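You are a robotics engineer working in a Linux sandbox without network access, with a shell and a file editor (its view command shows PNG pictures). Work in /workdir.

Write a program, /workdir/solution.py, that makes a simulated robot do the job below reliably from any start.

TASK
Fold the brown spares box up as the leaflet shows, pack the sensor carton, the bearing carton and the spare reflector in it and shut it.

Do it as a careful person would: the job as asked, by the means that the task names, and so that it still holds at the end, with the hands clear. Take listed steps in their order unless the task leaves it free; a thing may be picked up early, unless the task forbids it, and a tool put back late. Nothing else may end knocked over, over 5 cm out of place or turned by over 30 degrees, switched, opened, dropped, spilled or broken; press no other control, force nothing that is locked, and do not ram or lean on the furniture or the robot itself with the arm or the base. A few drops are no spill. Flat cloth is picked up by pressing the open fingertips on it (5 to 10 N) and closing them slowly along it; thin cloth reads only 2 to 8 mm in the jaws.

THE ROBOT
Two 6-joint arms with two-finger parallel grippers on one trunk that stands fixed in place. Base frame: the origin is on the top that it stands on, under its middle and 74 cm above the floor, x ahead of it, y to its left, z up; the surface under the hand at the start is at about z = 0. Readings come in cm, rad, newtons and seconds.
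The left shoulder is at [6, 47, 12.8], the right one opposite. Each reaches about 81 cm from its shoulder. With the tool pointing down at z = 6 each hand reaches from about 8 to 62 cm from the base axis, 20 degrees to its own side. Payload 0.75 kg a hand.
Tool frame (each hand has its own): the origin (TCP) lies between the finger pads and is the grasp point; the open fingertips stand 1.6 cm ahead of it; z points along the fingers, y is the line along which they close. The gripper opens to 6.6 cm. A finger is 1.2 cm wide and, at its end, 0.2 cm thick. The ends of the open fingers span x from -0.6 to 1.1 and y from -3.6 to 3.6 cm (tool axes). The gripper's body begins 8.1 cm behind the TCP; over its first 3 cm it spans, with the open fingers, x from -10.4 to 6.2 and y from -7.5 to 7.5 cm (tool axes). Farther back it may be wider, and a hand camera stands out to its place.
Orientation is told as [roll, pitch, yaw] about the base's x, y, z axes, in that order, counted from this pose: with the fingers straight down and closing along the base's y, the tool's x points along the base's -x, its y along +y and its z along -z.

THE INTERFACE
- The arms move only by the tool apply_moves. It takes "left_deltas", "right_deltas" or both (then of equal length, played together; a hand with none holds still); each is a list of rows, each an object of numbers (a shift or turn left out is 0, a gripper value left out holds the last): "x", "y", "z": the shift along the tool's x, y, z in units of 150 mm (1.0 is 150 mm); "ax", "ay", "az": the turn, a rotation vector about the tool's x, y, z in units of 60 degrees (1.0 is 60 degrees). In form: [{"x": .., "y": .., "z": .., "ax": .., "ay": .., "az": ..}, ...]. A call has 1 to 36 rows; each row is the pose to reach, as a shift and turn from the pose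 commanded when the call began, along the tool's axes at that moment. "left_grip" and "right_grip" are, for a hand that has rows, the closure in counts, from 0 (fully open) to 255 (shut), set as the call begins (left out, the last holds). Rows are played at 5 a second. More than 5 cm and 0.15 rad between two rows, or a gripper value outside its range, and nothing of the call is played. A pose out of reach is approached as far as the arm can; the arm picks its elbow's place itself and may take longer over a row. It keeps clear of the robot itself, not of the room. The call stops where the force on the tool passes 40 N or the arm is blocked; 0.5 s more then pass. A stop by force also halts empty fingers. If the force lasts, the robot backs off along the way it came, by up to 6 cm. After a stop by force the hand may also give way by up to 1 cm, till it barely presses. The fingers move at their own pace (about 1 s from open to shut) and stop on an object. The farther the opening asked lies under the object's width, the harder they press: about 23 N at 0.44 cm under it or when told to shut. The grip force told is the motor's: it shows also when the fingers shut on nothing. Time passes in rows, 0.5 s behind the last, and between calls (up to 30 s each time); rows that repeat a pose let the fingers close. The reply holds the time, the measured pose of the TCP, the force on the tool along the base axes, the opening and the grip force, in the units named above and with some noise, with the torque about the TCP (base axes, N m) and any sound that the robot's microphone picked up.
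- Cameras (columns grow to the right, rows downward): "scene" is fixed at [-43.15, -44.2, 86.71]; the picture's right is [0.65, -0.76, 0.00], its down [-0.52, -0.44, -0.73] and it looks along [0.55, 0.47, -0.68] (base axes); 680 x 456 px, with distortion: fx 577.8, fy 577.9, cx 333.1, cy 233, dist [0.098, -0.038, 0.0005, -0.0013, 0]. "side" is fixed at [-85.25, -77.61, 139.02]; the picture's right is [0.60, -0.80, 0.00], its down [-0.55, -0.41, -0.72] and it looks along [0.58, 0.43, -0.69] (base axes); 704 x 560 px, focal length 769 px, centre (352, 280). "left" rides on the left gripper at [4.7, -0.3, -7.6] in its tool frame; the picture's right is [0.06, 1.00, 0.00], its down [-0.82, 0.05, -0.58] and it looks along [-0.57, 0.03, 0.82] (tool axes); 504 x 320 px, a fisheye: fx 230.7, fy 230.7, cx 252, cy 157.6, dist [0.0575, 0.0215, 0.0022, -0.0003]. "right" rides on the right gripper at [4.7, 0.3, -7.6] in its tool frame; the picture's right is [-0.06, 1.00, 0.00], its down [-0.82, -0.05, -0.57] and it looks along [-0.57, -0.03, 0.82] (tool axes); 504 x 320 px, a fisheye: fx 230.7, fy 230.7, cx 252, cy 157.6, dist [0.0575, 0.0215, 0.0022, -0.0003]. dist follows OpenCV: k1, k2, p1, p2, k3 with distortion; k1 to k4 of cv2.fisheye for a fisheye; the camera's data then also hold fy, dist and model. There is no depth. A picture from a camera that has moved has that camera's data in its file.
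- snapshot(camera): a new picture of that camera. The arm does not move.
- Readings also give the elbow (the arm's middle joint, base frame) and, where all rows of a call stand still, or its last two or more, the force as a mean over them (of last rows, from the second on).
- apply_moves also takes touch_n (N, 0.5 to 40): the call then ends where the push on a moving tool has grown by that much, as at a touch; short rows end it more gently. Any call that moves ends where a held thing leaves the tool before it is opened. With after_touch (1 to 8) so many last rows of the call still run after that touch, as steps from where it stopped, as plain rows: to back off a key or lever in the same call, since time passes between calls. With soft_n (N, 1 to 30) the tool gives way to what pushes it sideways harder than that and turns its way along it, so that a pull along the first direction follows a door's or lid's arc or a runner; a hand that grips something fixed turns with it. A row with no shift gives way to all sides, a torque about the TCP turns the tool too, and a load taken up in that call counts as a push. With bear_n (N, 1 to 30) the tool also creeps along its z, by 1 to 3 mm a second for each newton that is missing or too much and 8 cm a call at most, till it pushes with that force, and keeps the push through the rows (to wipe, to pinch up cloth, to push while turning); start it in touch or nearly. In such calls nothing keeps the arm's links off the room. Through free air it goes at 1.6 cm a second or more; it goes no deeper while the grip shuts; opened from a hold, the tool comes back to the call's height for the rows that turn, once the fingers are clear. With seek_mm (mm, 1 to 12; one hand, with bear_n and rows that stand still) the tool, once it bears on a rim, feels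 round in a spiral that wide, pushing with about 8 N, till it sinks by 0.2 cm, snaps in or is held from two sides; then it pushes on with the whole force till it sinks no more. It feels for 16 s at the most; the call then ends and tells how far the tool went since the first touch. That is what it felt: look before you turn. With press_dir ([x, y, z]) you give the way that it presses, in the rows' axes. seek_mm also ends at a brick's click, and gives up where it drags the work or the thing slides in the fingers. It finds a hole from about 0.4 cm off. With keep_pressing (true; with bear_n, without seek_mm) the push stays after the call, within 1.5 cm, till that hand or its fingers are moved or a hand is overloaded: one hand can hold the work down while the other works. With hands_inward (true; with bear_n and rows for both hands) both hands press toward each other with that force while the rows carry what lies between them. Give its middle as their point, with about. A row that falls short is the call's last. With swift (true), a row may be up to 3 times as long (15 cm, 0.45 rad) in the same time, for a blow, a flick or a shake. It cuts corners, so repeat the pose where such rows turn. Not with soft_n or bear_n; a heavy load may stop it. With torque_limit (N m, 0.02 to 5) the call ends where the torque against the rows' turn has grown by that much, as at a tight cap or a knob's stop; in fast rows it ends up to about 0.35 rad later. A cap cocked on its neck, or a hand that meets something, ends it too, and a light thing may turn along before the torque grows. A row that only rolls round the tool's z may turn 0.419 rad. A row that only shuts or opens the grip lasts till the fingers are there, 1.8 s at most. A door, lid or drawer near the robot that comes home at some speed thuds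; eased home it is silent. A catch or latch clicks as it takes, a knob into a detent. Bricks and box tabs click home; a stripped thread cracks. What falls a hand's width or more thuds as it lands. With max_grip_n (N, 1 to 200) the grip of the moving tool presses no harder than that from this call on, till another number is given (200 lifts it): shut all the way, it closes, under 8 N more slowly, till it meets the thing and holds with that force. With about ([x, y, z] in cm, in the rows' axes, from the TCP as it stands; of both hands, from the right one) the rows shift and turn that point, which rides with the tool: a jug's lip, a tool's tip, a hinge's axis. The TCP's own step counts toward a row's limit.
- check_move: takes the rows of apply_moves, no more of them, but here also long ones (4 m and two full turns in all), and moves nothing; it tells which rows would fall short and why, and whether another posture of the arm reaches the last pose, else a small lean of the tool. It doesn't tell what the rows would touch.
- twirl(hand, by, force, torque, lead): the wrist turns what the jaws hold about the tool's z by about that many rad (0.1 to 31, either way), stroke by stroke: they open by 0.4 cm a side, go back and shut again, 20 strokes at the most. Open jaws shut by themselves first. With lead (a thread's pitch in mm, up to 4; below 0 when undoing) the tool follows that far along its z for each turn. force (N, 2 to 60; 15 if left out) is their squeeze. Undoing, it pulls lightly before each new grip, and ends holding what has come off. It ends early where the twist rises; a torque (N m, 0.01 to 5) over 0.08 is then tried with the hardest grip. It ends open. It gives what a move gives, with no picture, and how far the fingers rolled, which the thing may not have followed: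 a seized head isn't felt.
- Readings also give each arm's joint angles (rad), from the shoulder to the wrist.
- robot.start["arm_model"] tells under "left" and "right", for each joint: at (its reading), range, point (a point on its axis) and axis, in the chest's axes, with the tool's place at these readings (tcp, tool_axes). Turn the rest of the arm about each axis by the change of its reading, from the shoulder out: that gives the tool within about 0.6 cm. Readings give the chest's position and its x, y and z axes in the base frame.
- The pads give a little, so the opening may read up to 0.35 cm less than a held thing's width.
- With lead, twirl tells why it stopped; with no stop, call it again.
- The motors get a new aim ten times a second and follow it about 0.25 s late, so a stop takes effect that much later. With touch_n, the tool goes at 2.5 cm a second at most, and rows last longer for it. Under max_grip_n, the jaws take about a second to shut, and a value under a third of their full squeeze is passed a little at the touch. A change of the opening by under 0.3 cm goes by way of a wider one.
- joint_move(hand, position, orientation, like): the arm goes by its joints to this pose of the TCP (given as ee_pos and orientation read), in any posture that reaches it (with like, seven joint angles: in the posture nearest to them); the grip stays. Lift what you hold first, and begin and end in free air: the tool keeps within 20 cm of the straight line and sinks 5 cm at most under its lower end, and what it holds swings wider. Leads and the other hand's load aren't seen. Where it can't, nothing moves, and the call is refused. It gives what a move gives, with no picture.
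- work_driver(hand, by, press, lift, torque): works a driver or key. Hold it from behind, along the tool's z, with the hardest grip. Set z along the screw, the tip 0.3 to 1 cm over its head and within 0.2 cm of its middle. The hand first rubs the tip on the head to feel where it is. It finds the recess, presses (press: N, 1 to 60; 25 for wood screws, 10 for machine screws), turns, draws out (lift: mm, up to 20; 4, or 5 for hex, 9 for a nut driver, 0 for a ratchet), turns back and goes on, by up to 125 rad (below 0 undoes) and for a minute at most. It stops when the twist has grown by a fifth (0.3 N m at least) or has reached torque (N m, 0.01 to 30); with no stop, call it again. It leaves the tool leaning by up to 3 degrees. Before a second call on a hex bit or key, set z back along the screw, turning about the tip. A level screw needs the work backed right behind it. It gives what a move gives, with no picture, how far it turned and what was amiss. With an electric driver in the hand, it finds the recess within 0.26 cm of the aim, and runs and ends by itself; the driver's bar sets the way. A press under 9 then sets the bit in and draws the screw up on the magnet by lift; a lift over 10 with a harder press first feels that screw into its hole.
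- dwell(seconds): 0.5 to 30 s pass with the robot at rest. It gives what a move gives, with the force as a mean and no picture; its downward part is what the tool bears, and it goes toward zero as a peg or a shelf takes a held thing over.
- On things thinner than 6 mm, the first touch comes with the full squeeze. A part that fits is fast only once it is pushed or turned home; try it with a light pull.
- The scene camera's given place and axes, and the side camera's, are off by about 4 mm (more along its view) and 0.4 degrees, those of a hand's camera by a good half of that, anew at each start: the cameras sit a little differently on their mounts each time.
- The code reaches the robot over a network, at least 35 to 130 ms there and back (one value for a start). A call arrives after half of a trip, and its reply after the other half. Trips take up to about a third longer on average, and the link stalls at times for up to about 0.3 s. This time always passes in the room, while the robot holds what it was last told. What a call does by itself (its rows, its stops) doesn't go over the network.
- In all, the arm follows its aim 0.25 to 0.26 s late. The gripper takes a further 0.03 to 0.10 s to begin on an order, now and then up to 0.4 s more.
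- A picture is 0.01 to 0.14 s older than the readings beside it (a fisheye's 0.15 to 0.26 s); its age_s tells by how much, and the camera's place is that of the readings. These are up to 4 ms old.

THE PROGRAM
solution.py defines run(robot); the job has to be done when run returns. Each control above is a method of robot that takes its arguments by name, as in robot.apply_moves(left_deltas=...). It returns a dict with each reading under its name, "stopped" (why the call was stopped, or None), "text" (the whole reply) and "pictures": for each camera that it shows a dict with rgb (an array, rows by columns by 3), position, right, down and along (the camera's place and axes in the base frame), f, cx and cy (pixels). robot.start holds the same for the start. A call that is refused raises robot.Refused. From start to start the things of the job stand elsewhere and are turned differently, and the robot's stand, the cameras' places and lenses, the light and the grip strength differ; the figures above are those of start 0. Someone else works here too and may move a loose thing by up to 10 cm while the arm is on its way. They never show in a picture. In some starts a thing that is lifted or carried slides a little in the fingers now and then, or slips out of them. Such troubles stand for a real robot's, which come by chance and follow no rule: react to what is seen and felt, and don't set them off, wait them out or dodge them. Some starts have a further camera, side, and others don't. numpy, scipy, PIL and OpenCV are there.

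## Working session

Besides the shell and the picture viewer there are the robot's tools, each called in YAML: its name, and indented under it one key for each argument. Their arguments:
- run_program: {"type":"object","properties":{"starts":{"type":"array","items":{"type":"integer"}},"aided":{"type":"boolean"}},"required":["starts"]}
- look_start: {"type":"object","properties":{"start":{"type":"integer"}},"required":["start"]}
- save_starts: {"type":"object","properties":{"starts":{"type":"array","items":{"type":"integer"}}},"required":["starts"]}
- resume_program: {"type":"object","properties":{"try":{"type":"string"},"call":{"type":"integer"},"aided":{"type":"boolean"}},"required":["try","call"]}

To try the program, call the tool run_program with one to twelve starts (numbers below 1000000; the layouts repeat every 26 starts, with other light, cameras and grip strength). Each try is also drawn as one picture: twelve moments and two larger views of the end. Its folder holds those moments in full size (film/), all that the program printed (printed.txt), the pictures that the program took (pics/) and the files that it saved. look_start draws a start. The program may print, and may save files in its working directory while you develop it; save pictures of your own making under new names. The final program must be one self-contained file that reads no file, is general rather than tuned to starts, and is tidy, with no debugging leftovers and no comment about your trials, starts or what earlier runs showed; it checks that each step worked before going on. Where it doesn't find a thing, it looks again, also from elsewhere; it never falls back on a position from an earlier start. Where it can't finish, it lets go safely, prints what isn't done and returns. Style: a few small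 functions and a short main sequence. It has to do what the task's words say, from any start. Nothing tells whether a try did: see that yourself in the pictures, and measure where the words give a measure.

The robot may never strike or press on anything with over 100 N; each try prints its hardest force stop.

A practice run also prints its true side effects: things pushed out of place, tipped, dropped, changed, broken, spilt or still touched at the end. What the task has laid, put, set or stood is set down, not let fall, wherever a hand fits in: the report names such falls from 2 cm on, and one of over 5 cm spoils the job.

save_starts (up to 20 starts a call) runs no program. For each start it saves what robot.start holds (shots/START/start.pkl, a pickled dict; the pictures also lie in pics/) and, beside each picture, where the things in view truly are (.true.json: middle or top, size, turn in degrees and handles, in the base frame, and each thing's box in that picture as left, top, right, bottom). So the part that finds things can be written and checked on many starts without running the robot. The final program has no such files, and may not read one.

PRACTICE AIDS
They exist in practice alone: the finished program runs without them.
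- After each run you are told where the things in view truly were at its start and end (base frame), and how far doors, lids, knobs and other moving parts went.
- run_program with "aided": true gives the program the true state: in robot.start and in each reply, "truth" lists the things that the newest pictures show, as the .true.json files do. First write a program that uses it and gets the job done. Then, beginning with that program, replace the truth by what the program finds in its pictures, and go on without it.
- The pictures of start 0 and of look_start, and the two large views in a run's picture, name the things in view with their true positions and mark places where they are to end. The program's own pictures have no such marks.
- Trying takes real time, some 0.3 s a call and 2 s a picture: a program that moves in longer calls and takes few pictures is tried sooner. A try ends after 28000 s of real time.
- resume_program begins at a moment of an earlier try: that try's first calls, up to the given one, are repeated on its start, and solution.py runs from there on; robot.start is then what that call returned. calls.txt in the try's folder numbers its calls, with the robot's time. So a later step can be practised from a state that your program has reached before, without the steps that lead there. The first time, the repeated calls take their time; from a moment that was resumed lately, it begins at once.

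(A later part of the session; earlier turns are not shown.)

```bash
cd /workdir && ls && wc -l src/*.py
```

```text
C
L
S
dev
lg
lg2
mk
pics
runs
shots
solution.py
src
start0
tab.py
   93 src/a_arm.py
  120 src/b_hand.py
  264 src/c_eye.py
   86 src/d_job.py
  404 src/e_fold.py
  191 src/f_pack.py
   56 src/g_main.py
   93 src/z_dev.py
 1307 total
```

```bash
cd /workdir && cat src/e_fold.py
```

```text
# ---------------------------------------------------------------------------------------------- getting ready
# Work places (x, y, yaw) at which both arms reach the part of the box that is being worked on.

FLAT_PLACE, EAR_PLACE, FRONT_PLACE = (16.5, -17.5, 0), (20.2, -16.8, 0), (18, -13, 0)
TURN_PLACE, TIP_PLACE = (14.5, -18.5, -12), (10.5, -18.5, -65)
BACK_PLACE, PACK_PLACE = (18, 0, 0), (19.5, -6.7, 0)
SIDES, WINGS = [('side', 1), ('side', -1)], [('wing', 1), ('wing', -1)]
EARS = [('front ear', 1), ('back ear', 1), ('back ear', -1), ('front ear', -1)]
ANY_ANGLE, PRESS, UPRIGHT = np.arange(0, 101, 4), 12, 88


def find_blank(job):
    """Finds the flat blank with the scene camera, or else with the help of the right hand's camera."""
    belief, pictures = job.belief, [job.picture()]
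    belief.state[:3] = FLAT_PLACE
    for y in (-28, -12, None):
        state, spread = belief.state.copy(), belief.spread.copy()
        belief.search(pictures, np.arange(-180, 180, 5))
        belief.doubt(slice(0, 3), [1.5, 1.5, 5])
        agree, share = belief.fit(pictures)
        if agree > 50 and share > 0.75:
            return
        belief.state, belief.spread = state, spread
        if y:
            pictures = [job.view(job.right, pose([18, y, 24], rz(90)), 20), job.picture()]
    raise Failed('the blank was not found')


def calibrate(job, views):
    """Learns the joint offsets and camera mounts from pictures of the blank, which must lie still meanwhile."""
    find_blank(job)
    belief = job.belief
    state, spread = belief.state.copy(), belief.spread.copy()
    shares = []
    for hand in job.right, job.left:
        pictures = [job.view(hand, goal) for goal in views[hand.side]]
        hand.park()
        if not belief.state[MOUNT[hand.side]].any():
            any(belief.seat_camera(picture) for picture in pictures)
        shares += [belief.fit([picture], (40, 28, 16, 8, 4, 3))[1] for picture in pictures]
    scene = job.picture()
    found, _, _, wrong = find_edges(scene, belief.camera(scene), belief.state, 2)
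    if min(shares) > 0.65 and wrong < 0.2 * len(found):
        return True
    belief.state, belief.spread = state, spread


def is_at(job, place, within=(1.2, 1.2, 4)):
    return (np.abs(job.place() - place) < within).all()


def slide_blank(job):
    """Slides the flat blank to its work place under a fingertip of each hand."""
    job.left.park()
    job.look(job.right, np.array([2, -2, 15]), rz(90))
    if is_at(job, FLAT_PLACE):
        return True
    start, end = job.place(), np.array(FLAT_PLACE)
    front = min(([-6, 16], [0, 16], [6, 16], [11, 11]), key=lambda p: np.linalg.norm(job.at([*p, 0])[0] - [20, 5, 0]))
    back = max(([0, -7], [6, -7]), key=lambda p: -abs(job.at([*p, 0])[0][0] - 19))
    spots = {job.left: np.r_[front, CARD], job.right: np.r_[back, CARD]}
    lean = {job.right: rx(5), job.left: next((rx(-a) for a in (5, 12, 20) if all(
        job.left.reaches(pose(job.at(spots[job.left] + 8 * Z, place=p)[0], rx(-a)), 0.15) for p in (start, end))), rx(-28))}

    def on(hand, share, height=0, force=0):
        here, ahead = (job.at(spots[hand], place=start + s * (end - start))[0] for s in (share, share + 0.01))
        pull = (ahead - here) / (np.linalg.norm(ahead - here) + 1e-3) * (share > 0)
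        return pose(here + height * Z, lean[hand], push=force * (0.4 * pull - Z))

    job.right.go(on(job.right, 0, 8), gap=0)
    job.left.go(on(job.left, 0, 8), gap=0)
    job.move({hand: [on(hand, 0, 1)] for hand in spots})
    job.move({hand: [on(hand, 0, 0, 1), on(hand, 0, 0, 5)] for hand in spots}, step=0.4)
    job.move({hand: [on(hand, share, 0, 5) for share in np.linspace(0.1, 1, 10)] for hand in spots}, step=0.7)
    job.move({hand: [on(hand, 1, 0), on(hand, 1, 8)] for hand in spots})
    job.belief.state[:3] = end


# ---------------------------------------------------------------------------------------------- folding

def look_at_floor(job, unsure=()):
    job.look(job.right, np.array([0, -3, 15]), rz(90), dict.fromkeys(unsure, ANY_ANGLE))


def hold_down(job, hand, spot, R, force):
    """Presses the shut fingertips on a spot of the box."""
    hand.over(job.at(spot + Z, R), spot[2] + 9, gap=0)
    hand.go(job.at(spot, R, push=-2 * Z), job.at(spot, R, push=-force * Z), step=0.4)


class Pinch:
    """The right hand astride a side's crease: its inner finger holds the floor down, the outer one folds."""

    def __init__(self, job, s):
        self.job, self.hand, self.s, self.foot, self.level = job, job.right, s, np.array([7.65 * s, 0, CARD]), 0

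    def pose(self, roll, gap, down=0.0, inward=0.0, shift=0):
        R = ry(self.s * (self.level - roll)) @ rz(90)
        return self.job.at(self.foot + shift, R, self.s * gap / 2, -down * Z - inward * self.s * X)

    def finger(self, which):
        """Where the inner (1) or the outer (-1) fingertip is."""
        return self.job.in_box(self.hand.tip(which * self.s))

    def bear(self):
        """Presses the inner finger on the card, and corrects the card's height if the force is far off."""
        hand = self.hand
        hand.go(self.pose(0, OPEN, PRESS), step=0.3, turn=0.02)
        self.foot[2] += 0.6 * (hand.load - np.clip(hand.load, PRESS, PRESS + 8)) * hand.softness()

    def seat(self):
        """Feels for the bench with the outer finger, then presses the inner one on the card beside it."""
        hand, beyond = self.hand, OPEN * self.s * X - CARD * Z
        hand.go(*(self.pose(-7, -OPEN, shift=beyond + height * Z) for height in (7, 1)), gap=OPEN, squeeze=9)
        hand.settle()
        hand.go(self.pose(-7, -OPEN, 3, shift=beyond), step=0.4)
        bench = self.finger(-1)[2]
        self.foot[2] = bench + CARD
        hand.go(self.pose(0, OPEN, shift=0.3 * Z), self.pose(0, OPEN), self.pose(0, OPEN, PRESS), step=0.3)
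        self.foot = self.finger(1)
        for gain in 1, 0.7:
            self.level += gain * np.degrees((self.finger(-1)[2] - bench) / OPEN)
            self.bear()

    def stroke(self, rest, give, squeeze, roll):
        """Nips the side, which stands at the angle rest, and rolls it up. Tells whether it stayed in the jaws."""
        hand, clamp = self.hand, rest > 33
        gap = 0.8 if clamp else 4.8 * cos(rest) + 0.6
        least = max(gap - give, 0)
        hand.go(*(self.pose(0, g, PRESS) for g in np.linspace(OPEN, gap, int((OPEN - gap) / 1.2) + 3)),
                *[self.pose(0, gap, PRESS, 3)] * 3, gap=least, squeeze=squeeze)
        gap = hand.gap
        if gap < least + 0.1:
            return False
        hand.go(*(self.pose(a, gap, PRESS, 3) for a in np.r_[0, np.linspace(0, roll, 8)]), turn=0.06)
        self.job.wait(8 if clamp else 3)
        gap = hand.gap
        if gap < least + 0.1:
            return False
        if clamp:
            hand.go(*(self.pose(a, gap, 6) for a in np.linspace(roll, 0, 6)))
            return True
        hand.go(*(self.pose(roll, g, 6) for g in np.linspace(gap, OPEN, int((OPEN - gap) / 1.2) + 2)), gap=OPEN, squeeze=squeeze)
        hand.go(*(self.pose(a, OPEN, 6) for a in np.linspace(roll, 0, 4)[1:]))
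        self.bear()
        return True

    def leave(self):
        tip, R, _ = self.hand.goal()
        self.hand.go((tip + 0.7 * Z, R, np.zeros(6)))
        self.hand.go(*[self.hand.goal()] * 4, self.pose(0, OPEN, shift=7 * Z - self.s * X), gap=OPEN)


def fold_side(job, side):
    """Folds up a side in ever larger strokes, since it springs back after each."""
    look_at_floor(job, [side])
    if job.angle(side) > 73:
        return True
    if side[1] < 0:
        carry(job, EAR_PLACE)
    pinch = Pinch(job, side[1])
    pinch.seat()
    for needed_below, *stroke in (14, 0, 1, 9, 13), (18, 5, 2, 9, 44), (34, 23, 2.5, 14, 44), (90, 39, 1, 20, 54):
        if job.angle(side) < needed_below and not pinch.stroke(*stroke):
            break
    else:
        job.expect({side: 78})
    pinch.leave()


def carry(job, *places):
    """Slides the box through these places by its far side."""
    if not is_at(job, places[-1]):
        grip, R = np.array([8.9, 0, 2.8]), ry(6) @ rz(90)
        job.right.over(job.at(grip, R), 9, gap=3.5)
        job.right.grip(0)
        job.right.go(*(job.at(grip, R, place=place) for leg in zip((job.place(), *places), places)
                       for place in np.linspace(*leg, 5)[1:]), step=1, turn=0.05)
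        job.belief.state[:3] = places[-1]
        job.right.grip(3.5)
        look_at_floor(job)
    return is_at(job, places[-1])


def fold_ear(job, fold):
    """Clamps an ear and twists it inward, while the left hand holds the blank down."""
    look_at_floor(job)
    hand, sx, sy = job.right, fold[1], PANELS[fold][1][1]
    most, rest = 151, 88
    spot = np.array([7 if fold == EARS[-1] else -6.5, 16.5, 0.4])
    if np.linalg.norm(job.in_box(job.left.tip()) - spot) > 3:
        hand.go(job.at([0, -8, 14], rz(60)))
        hold_down(job, job.left, spot, rx(-30), 10)

    def on(angle, height=0, down=1):
        tip = [sx * (8.65 - 3.5 * sin(angle)), sy * (7.8 + 3.5 * cos(angle)), 2.6 + height]
        return job.at(tip, rz(sx * sy * (angle - 90)), push=-down * Z)

    if sx * sy > 0:
        hand.go(job.at([0, -2, 11], rz(0)))
    hand.go(on(job.angle(fold), 5, 0), on(job.angle(fold), 0, 0), gap=4)
    hand.grip(0)
    if hand.gap < 0.1:
        raise Failed('the ear was missed')
    hand.go(*(on(angle) for angle in np.linspace(job.angle(fold), most, 16)))
    job.wait(8)
    held = hand.gap > 0.1
    job.expect({fold: rest if held else rest / 2})
    hand.go(*(on(angle) for angle in np.linspace(most, rest, 5)))
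    hand.go(*[on(rest, 0, 0)] * 3, on(rest, 6, 0), gap=3)
    return held


def tipped(job, grip, crease, angle, down=0.0, place=None):
    """The pose of a hand that holds the box at grip, when the box is tipped about a crease of its floor."""
    hinge = np.array([0, crease, CARD / 2])
    return job.at(hinge + rx(angle) @ (grip - hinge), rx(angle), push=-down * min(1, 0.3 + abs(angle) / 15) * Z, place=place)


def crease_front(job):
    """Breaks the front wall's crease by tipping the box forward onto it."""
    job.left.park()
    look_at_floor(job, ['front'])
    if job.angle('front') > 15:
        return True
    carry(job, TURN_PLACE, TIP_PLACE)
    hand, grip = job.right, np.array([-5.15, 7.8, 2.6])
    hand.over(job.at(grip), 9, gap=3)
    hand.grip(0)
    hand.go(*(tipped(job, grip, 8.15, angle, 5) for angle in np.linspace(0, -52, 11)))
    job.wait(8)
    hand.go(*(tipped(job, grip, 8.15, angle, 3) for angle in np.linspace(-46, 0, 9)))
    hand.go(*[job.at(grip)] * 3, job.at(grip + 7 * Z), gap=3)
    job.expect({'front': 23})


def spoke(angle):
    """The direction that rises by this angle from the box's +y."""
    return np.array([0, cos(angle), sin(angle)])


def hold_side(job, s):
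    """Clamps a side so that it stands upright, and presses the box to the bench."""
    hand, grip, R = job.right, np.array([8.65 * s, -2.5, 1.8]), ry(-10 * s) @ rx(26) @ rz(90)
    hand.go(job.at(grip + [0, -3, 7], R), job.at(grip + [s, -2, 4], R), job.at(grip + 0.3 * s * X, R), gap=5)
    hand.go(*[job.at(grip, R)] * 6, gap=0)
    hand.go(job.at(grip, R, push=-10 * Z))


def leave_side(job):
    tip, R, _ = job.right.goal()
    job.right.go(*[(tip, R, np.zeros(6))] * 3, gap=4)
    job.right.back_off(8)


def roll_front(job):
    """Raises the front wall, rolls its top and the inner wall over the ears and squeezes them together."""
    hand, job.clicks = job.left, 0
    foot, top, rim = np.array([[0, 8.15, 0.15], [0, 8.1, 4.95], [0, 7.45, 4.95]])

    def finger(tip, lean, gap, push=(0, 0, 0)):
        return job.at(tip, rx(-lean), -gap / 2, push)

    def under_edge(angle):
        return foot + 10.2 * spoke(angle) - 1.8 * Z

    job.right.over(job.at([0, -12, 12], rx(26) @ rz(90)), 12)
    job.look(hand, np.array([0, 20, 16]), rx(-10) @ rz(-90), {'front': ANY_ANGLE})
    rest = max(job.angle('front') - 3, 21)
    hand.go(job.at([0, 24, 14], rx(-28)), gap=0)
    hold_side(job, 1)
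    hand.go(*(finger(under_edge(rest) + shift, 28, 0) for shift in ([0, 2.5, 5], [0, 1.2, 1], [0, 0.5, 0])))
    hand.go(*(finger(under_edge(a), 28, 0, 2 * spoke(a + 90) - 2 * cos(a) * spoke(a)) for a in np.linspace(rest, 85, 8)), step=0.8)
    hand.go(*(finger(foot + 8.7 * spoke(88), 28, gap, -2 * Y) for gap in (0, 1.2, 2.4, 3.6, 4.6, 5.2, 5.2)), gap=5.2)
    hand.go(*(finger(top + 4 * spoke(a), 28, 5.2, 5 * spoke(a + 90) - Y) for a in range(100, 173, 6)), step=0.2)
    leave_side(job)
    hold_side(job, -1)
    job.wait(2)
    leave_side(job)
    job.right.go(job.at([0, -15, 15], rx(10) @ rz(90)))
    hand.go(finger(top + 4 * spoke(172), 4, 5.2, -5 * Z - Y))
    for angles in (175, 190), (200, 210), (220, 230), (240, 250):
        gaps = [1.1 - 3.3 * cos(a) + 0.6 * (a < 195) for a in angles]
        hand.go(*(finger(rim + 3.3 * spoke(a), 4, gap, -5 * Z) for a, gap in zip(angles, gaps)), step=0.4, gap=gaps[-1])
    hand.go(*(finger([0, 8.3 - gap, 0.9], 2, gap, -3 * Z) for gap in (1.6, 1.2, 1.1, 1.1)), gap=0)
    for _ in range(20):
        job.wait(5)
        if hand.gap < 0.92:
            break
    job.wait(8)
    rolled = 0.6 < hand.gap < 0.92
    hand.go(*[job.at([0, 7.9, 1.3], rx(-2))] * 3, job.at([0, 7.9, 9], rx(-2)), gap=3)
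    if rolled:
        job.expect({'front': 90, 'top': 80, 'inner': 100, **dict.fromkeys(SIDES + EARS, 89)})
    return rolled


def latch_front(job):
    """Presses on the wall top till both tabs are heard to click into their slots."""
    hand, R = job.left, rx(-10) @ rz(-90)
    job.look(hand, np.array([0, 12, 16]), R)
    hand.go(job.at([0, 7.6, 7], R), gap=0)
    for force in 3, 8, 14:
        if job.clicks < 2:
            hand.go(*[job.at([0, 7.6, 5.1], R, push=-force * Z)] * 5, step=0.4)
    hand.go(job.at([0, 8, 10], R))
    return job.clicks >= 2


def fold_back(job):
    """Folds the back wall by taking the box by its front wall and standing it on its back."""
    hand, grip = job.right, np.array([0, 7.8, 2.2])
    job.left.park()
    look_at_lid(job)
    if job.angle('back') > 24:
        return True
    hand.go(job.at(grip + 14 * Z), job.at(grip), gap=4)
    hand.grip(0, rows=5)
    if not 0.5 < hand.gap < 1.4:
        raise Failed('the front wall was missed')
    hand.go(*(tipped(job, grip, -8.15, angle) for angle in (8, 16, 24)), tipped(job, grip, -8.15, 24, 0, BACK_PLACE), step=1)
    job.belief.state[:3] = BACK_PLACE
    hand.go(*(tipped(job, grip, -8.15, angle, 4) for angle in np.linspace(24, 96, 10)))
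    job.wait(8)
    hand.go(*(tipped(job, grip, -8.15, angle) for angle in np.linspace(84, 20, 7)))
    job.belief.state[:3] = PACK_PLACE
    job.expect({'back': 36})
    hand.go(tipped(job, grip, -8.15, 10), tipped(job, grip, -8.15, 0), step=1)
    hand.go(*[job.at(grip)] * 3, job.at(grip + 18 * Z), gap=4)


def look_at_lid(job, unsure=()):
    job.look(job.right, np.array([0, -10, 22]), rz(90), dict.fromkeys(('back', *unsure), ANY_ANGLE))


def steady_box(job):
    """Holds the box by the left fingertips on the top of its front wall."""
    spot = np.array([0, 7.8, 5.05])
    if np.linalg.norm(job.in_box(job.left.tip()) - spot) > 2:
        hold_down(job, job.left, spot, rx(-30), 6)


def along_lid(distance, slope, x=0.0):
    """A point of the back wall and lid, which rise in line from the floor's back crease."""
    return np.array([x, -8.15, CARD / 2]) + distance * spoke(180 - slope)


def raise_lid(job, x, edge, depth, yaw, rear, lean=0):
    """Lifts the lid upright by its far edge at x, with the rear finger, and clamps it that deep under the edge."""
    hand, slope, gap = job.right, job.angle('back'), 4.5

    def on(slope, depth, lean, gap, shift=0):
        return job.at(along_lid(edge, slope, x) - depth * Z - CARD / 2 * Y + shift, ry(lean) @ rz(yaw), rear * gap / 2)

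    hand.over(on(slope, 3, lean, gap, -1.5 * Y), 22, gap=gap)
    hand.go(*(on(*stage, gap) for stage in np.linspace((slope, 3, lean), (UPRIGHT, depth, 0), 8)), step=1)
    hand.go(*(on(UPRIGHT, depth, 0, gap) for gap in (4.5, 3.5, 2.3, 1.1, CARD, CARD, CARD)), gap=0)
    if hand.gap < 0.1:
        raise Failed('the lid was missed')


def fold_wing(job, wing):
    """Clamps a wing of the upright lid and twists it inward; the hand leans away as it nears the lid."""
    look_at_lid(job, [wing])
    if job.angle(wing) > 76:
        return True
    hand, s, most, rest = job.right, wing[1], 154, 89

    def on(angle, height=0):
        R = rz(90 + s * (angle - 90))
        lean = ry(np.interp(angle, (0, 40, 120, most), (0, 12, 12, 6)))
        return job.at(along_lid(16.9 + height, UPRIGHT, 8.25 * s) + 2.9 * R @ X, R @ lean)

    steady_box(job)
    raise_lid(job, 11.15 * s, 18.3, 1.4, 90 - 90 * s, -s, -10)
    for way in np.linspace(10, most, 15).reshape(5, 3):
        hand.go(*(on(angle) for angle in way))
    job.wait(8)
    job.expect({wing: rest})
    hand.go(*(on(angle) for angle in np.linspace(most, rest, 6)))
    hand.go(*[on(rest)] * 5, on(rest, 7), gap=3)


def fold_flap(job):
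    """Clamps the flap of the upright lid and bends it by laying the lid back."""
    look_at_lid(job, ['flap'])
    if job.angle('flap') > 62:
        return True
    hand = job.right

    def on(slope, angle, height=0):
        R = rx(90 - slope - angle)
        return job.at(along_lid(20.1, slope) + (1.2 + height) * R @ Z, R)

    steady_box(job)
    raise_lid(job, 0, 24.1, 2.8, 0, -1)
    for way in np.linspace((UPRIGHT, 0), (10, 138), 16).reshape(4, 4, 2):
        hand.go(*(on(*angles) for angles in way), step=1.5)
    job.wait(8)
    job.expect({'flap': 76})
    hand.go(on(20, 100), on(30, 76))
    hand.go(*[on(30, 76)] * 4, on(30, 76, 8), gap=4)
```

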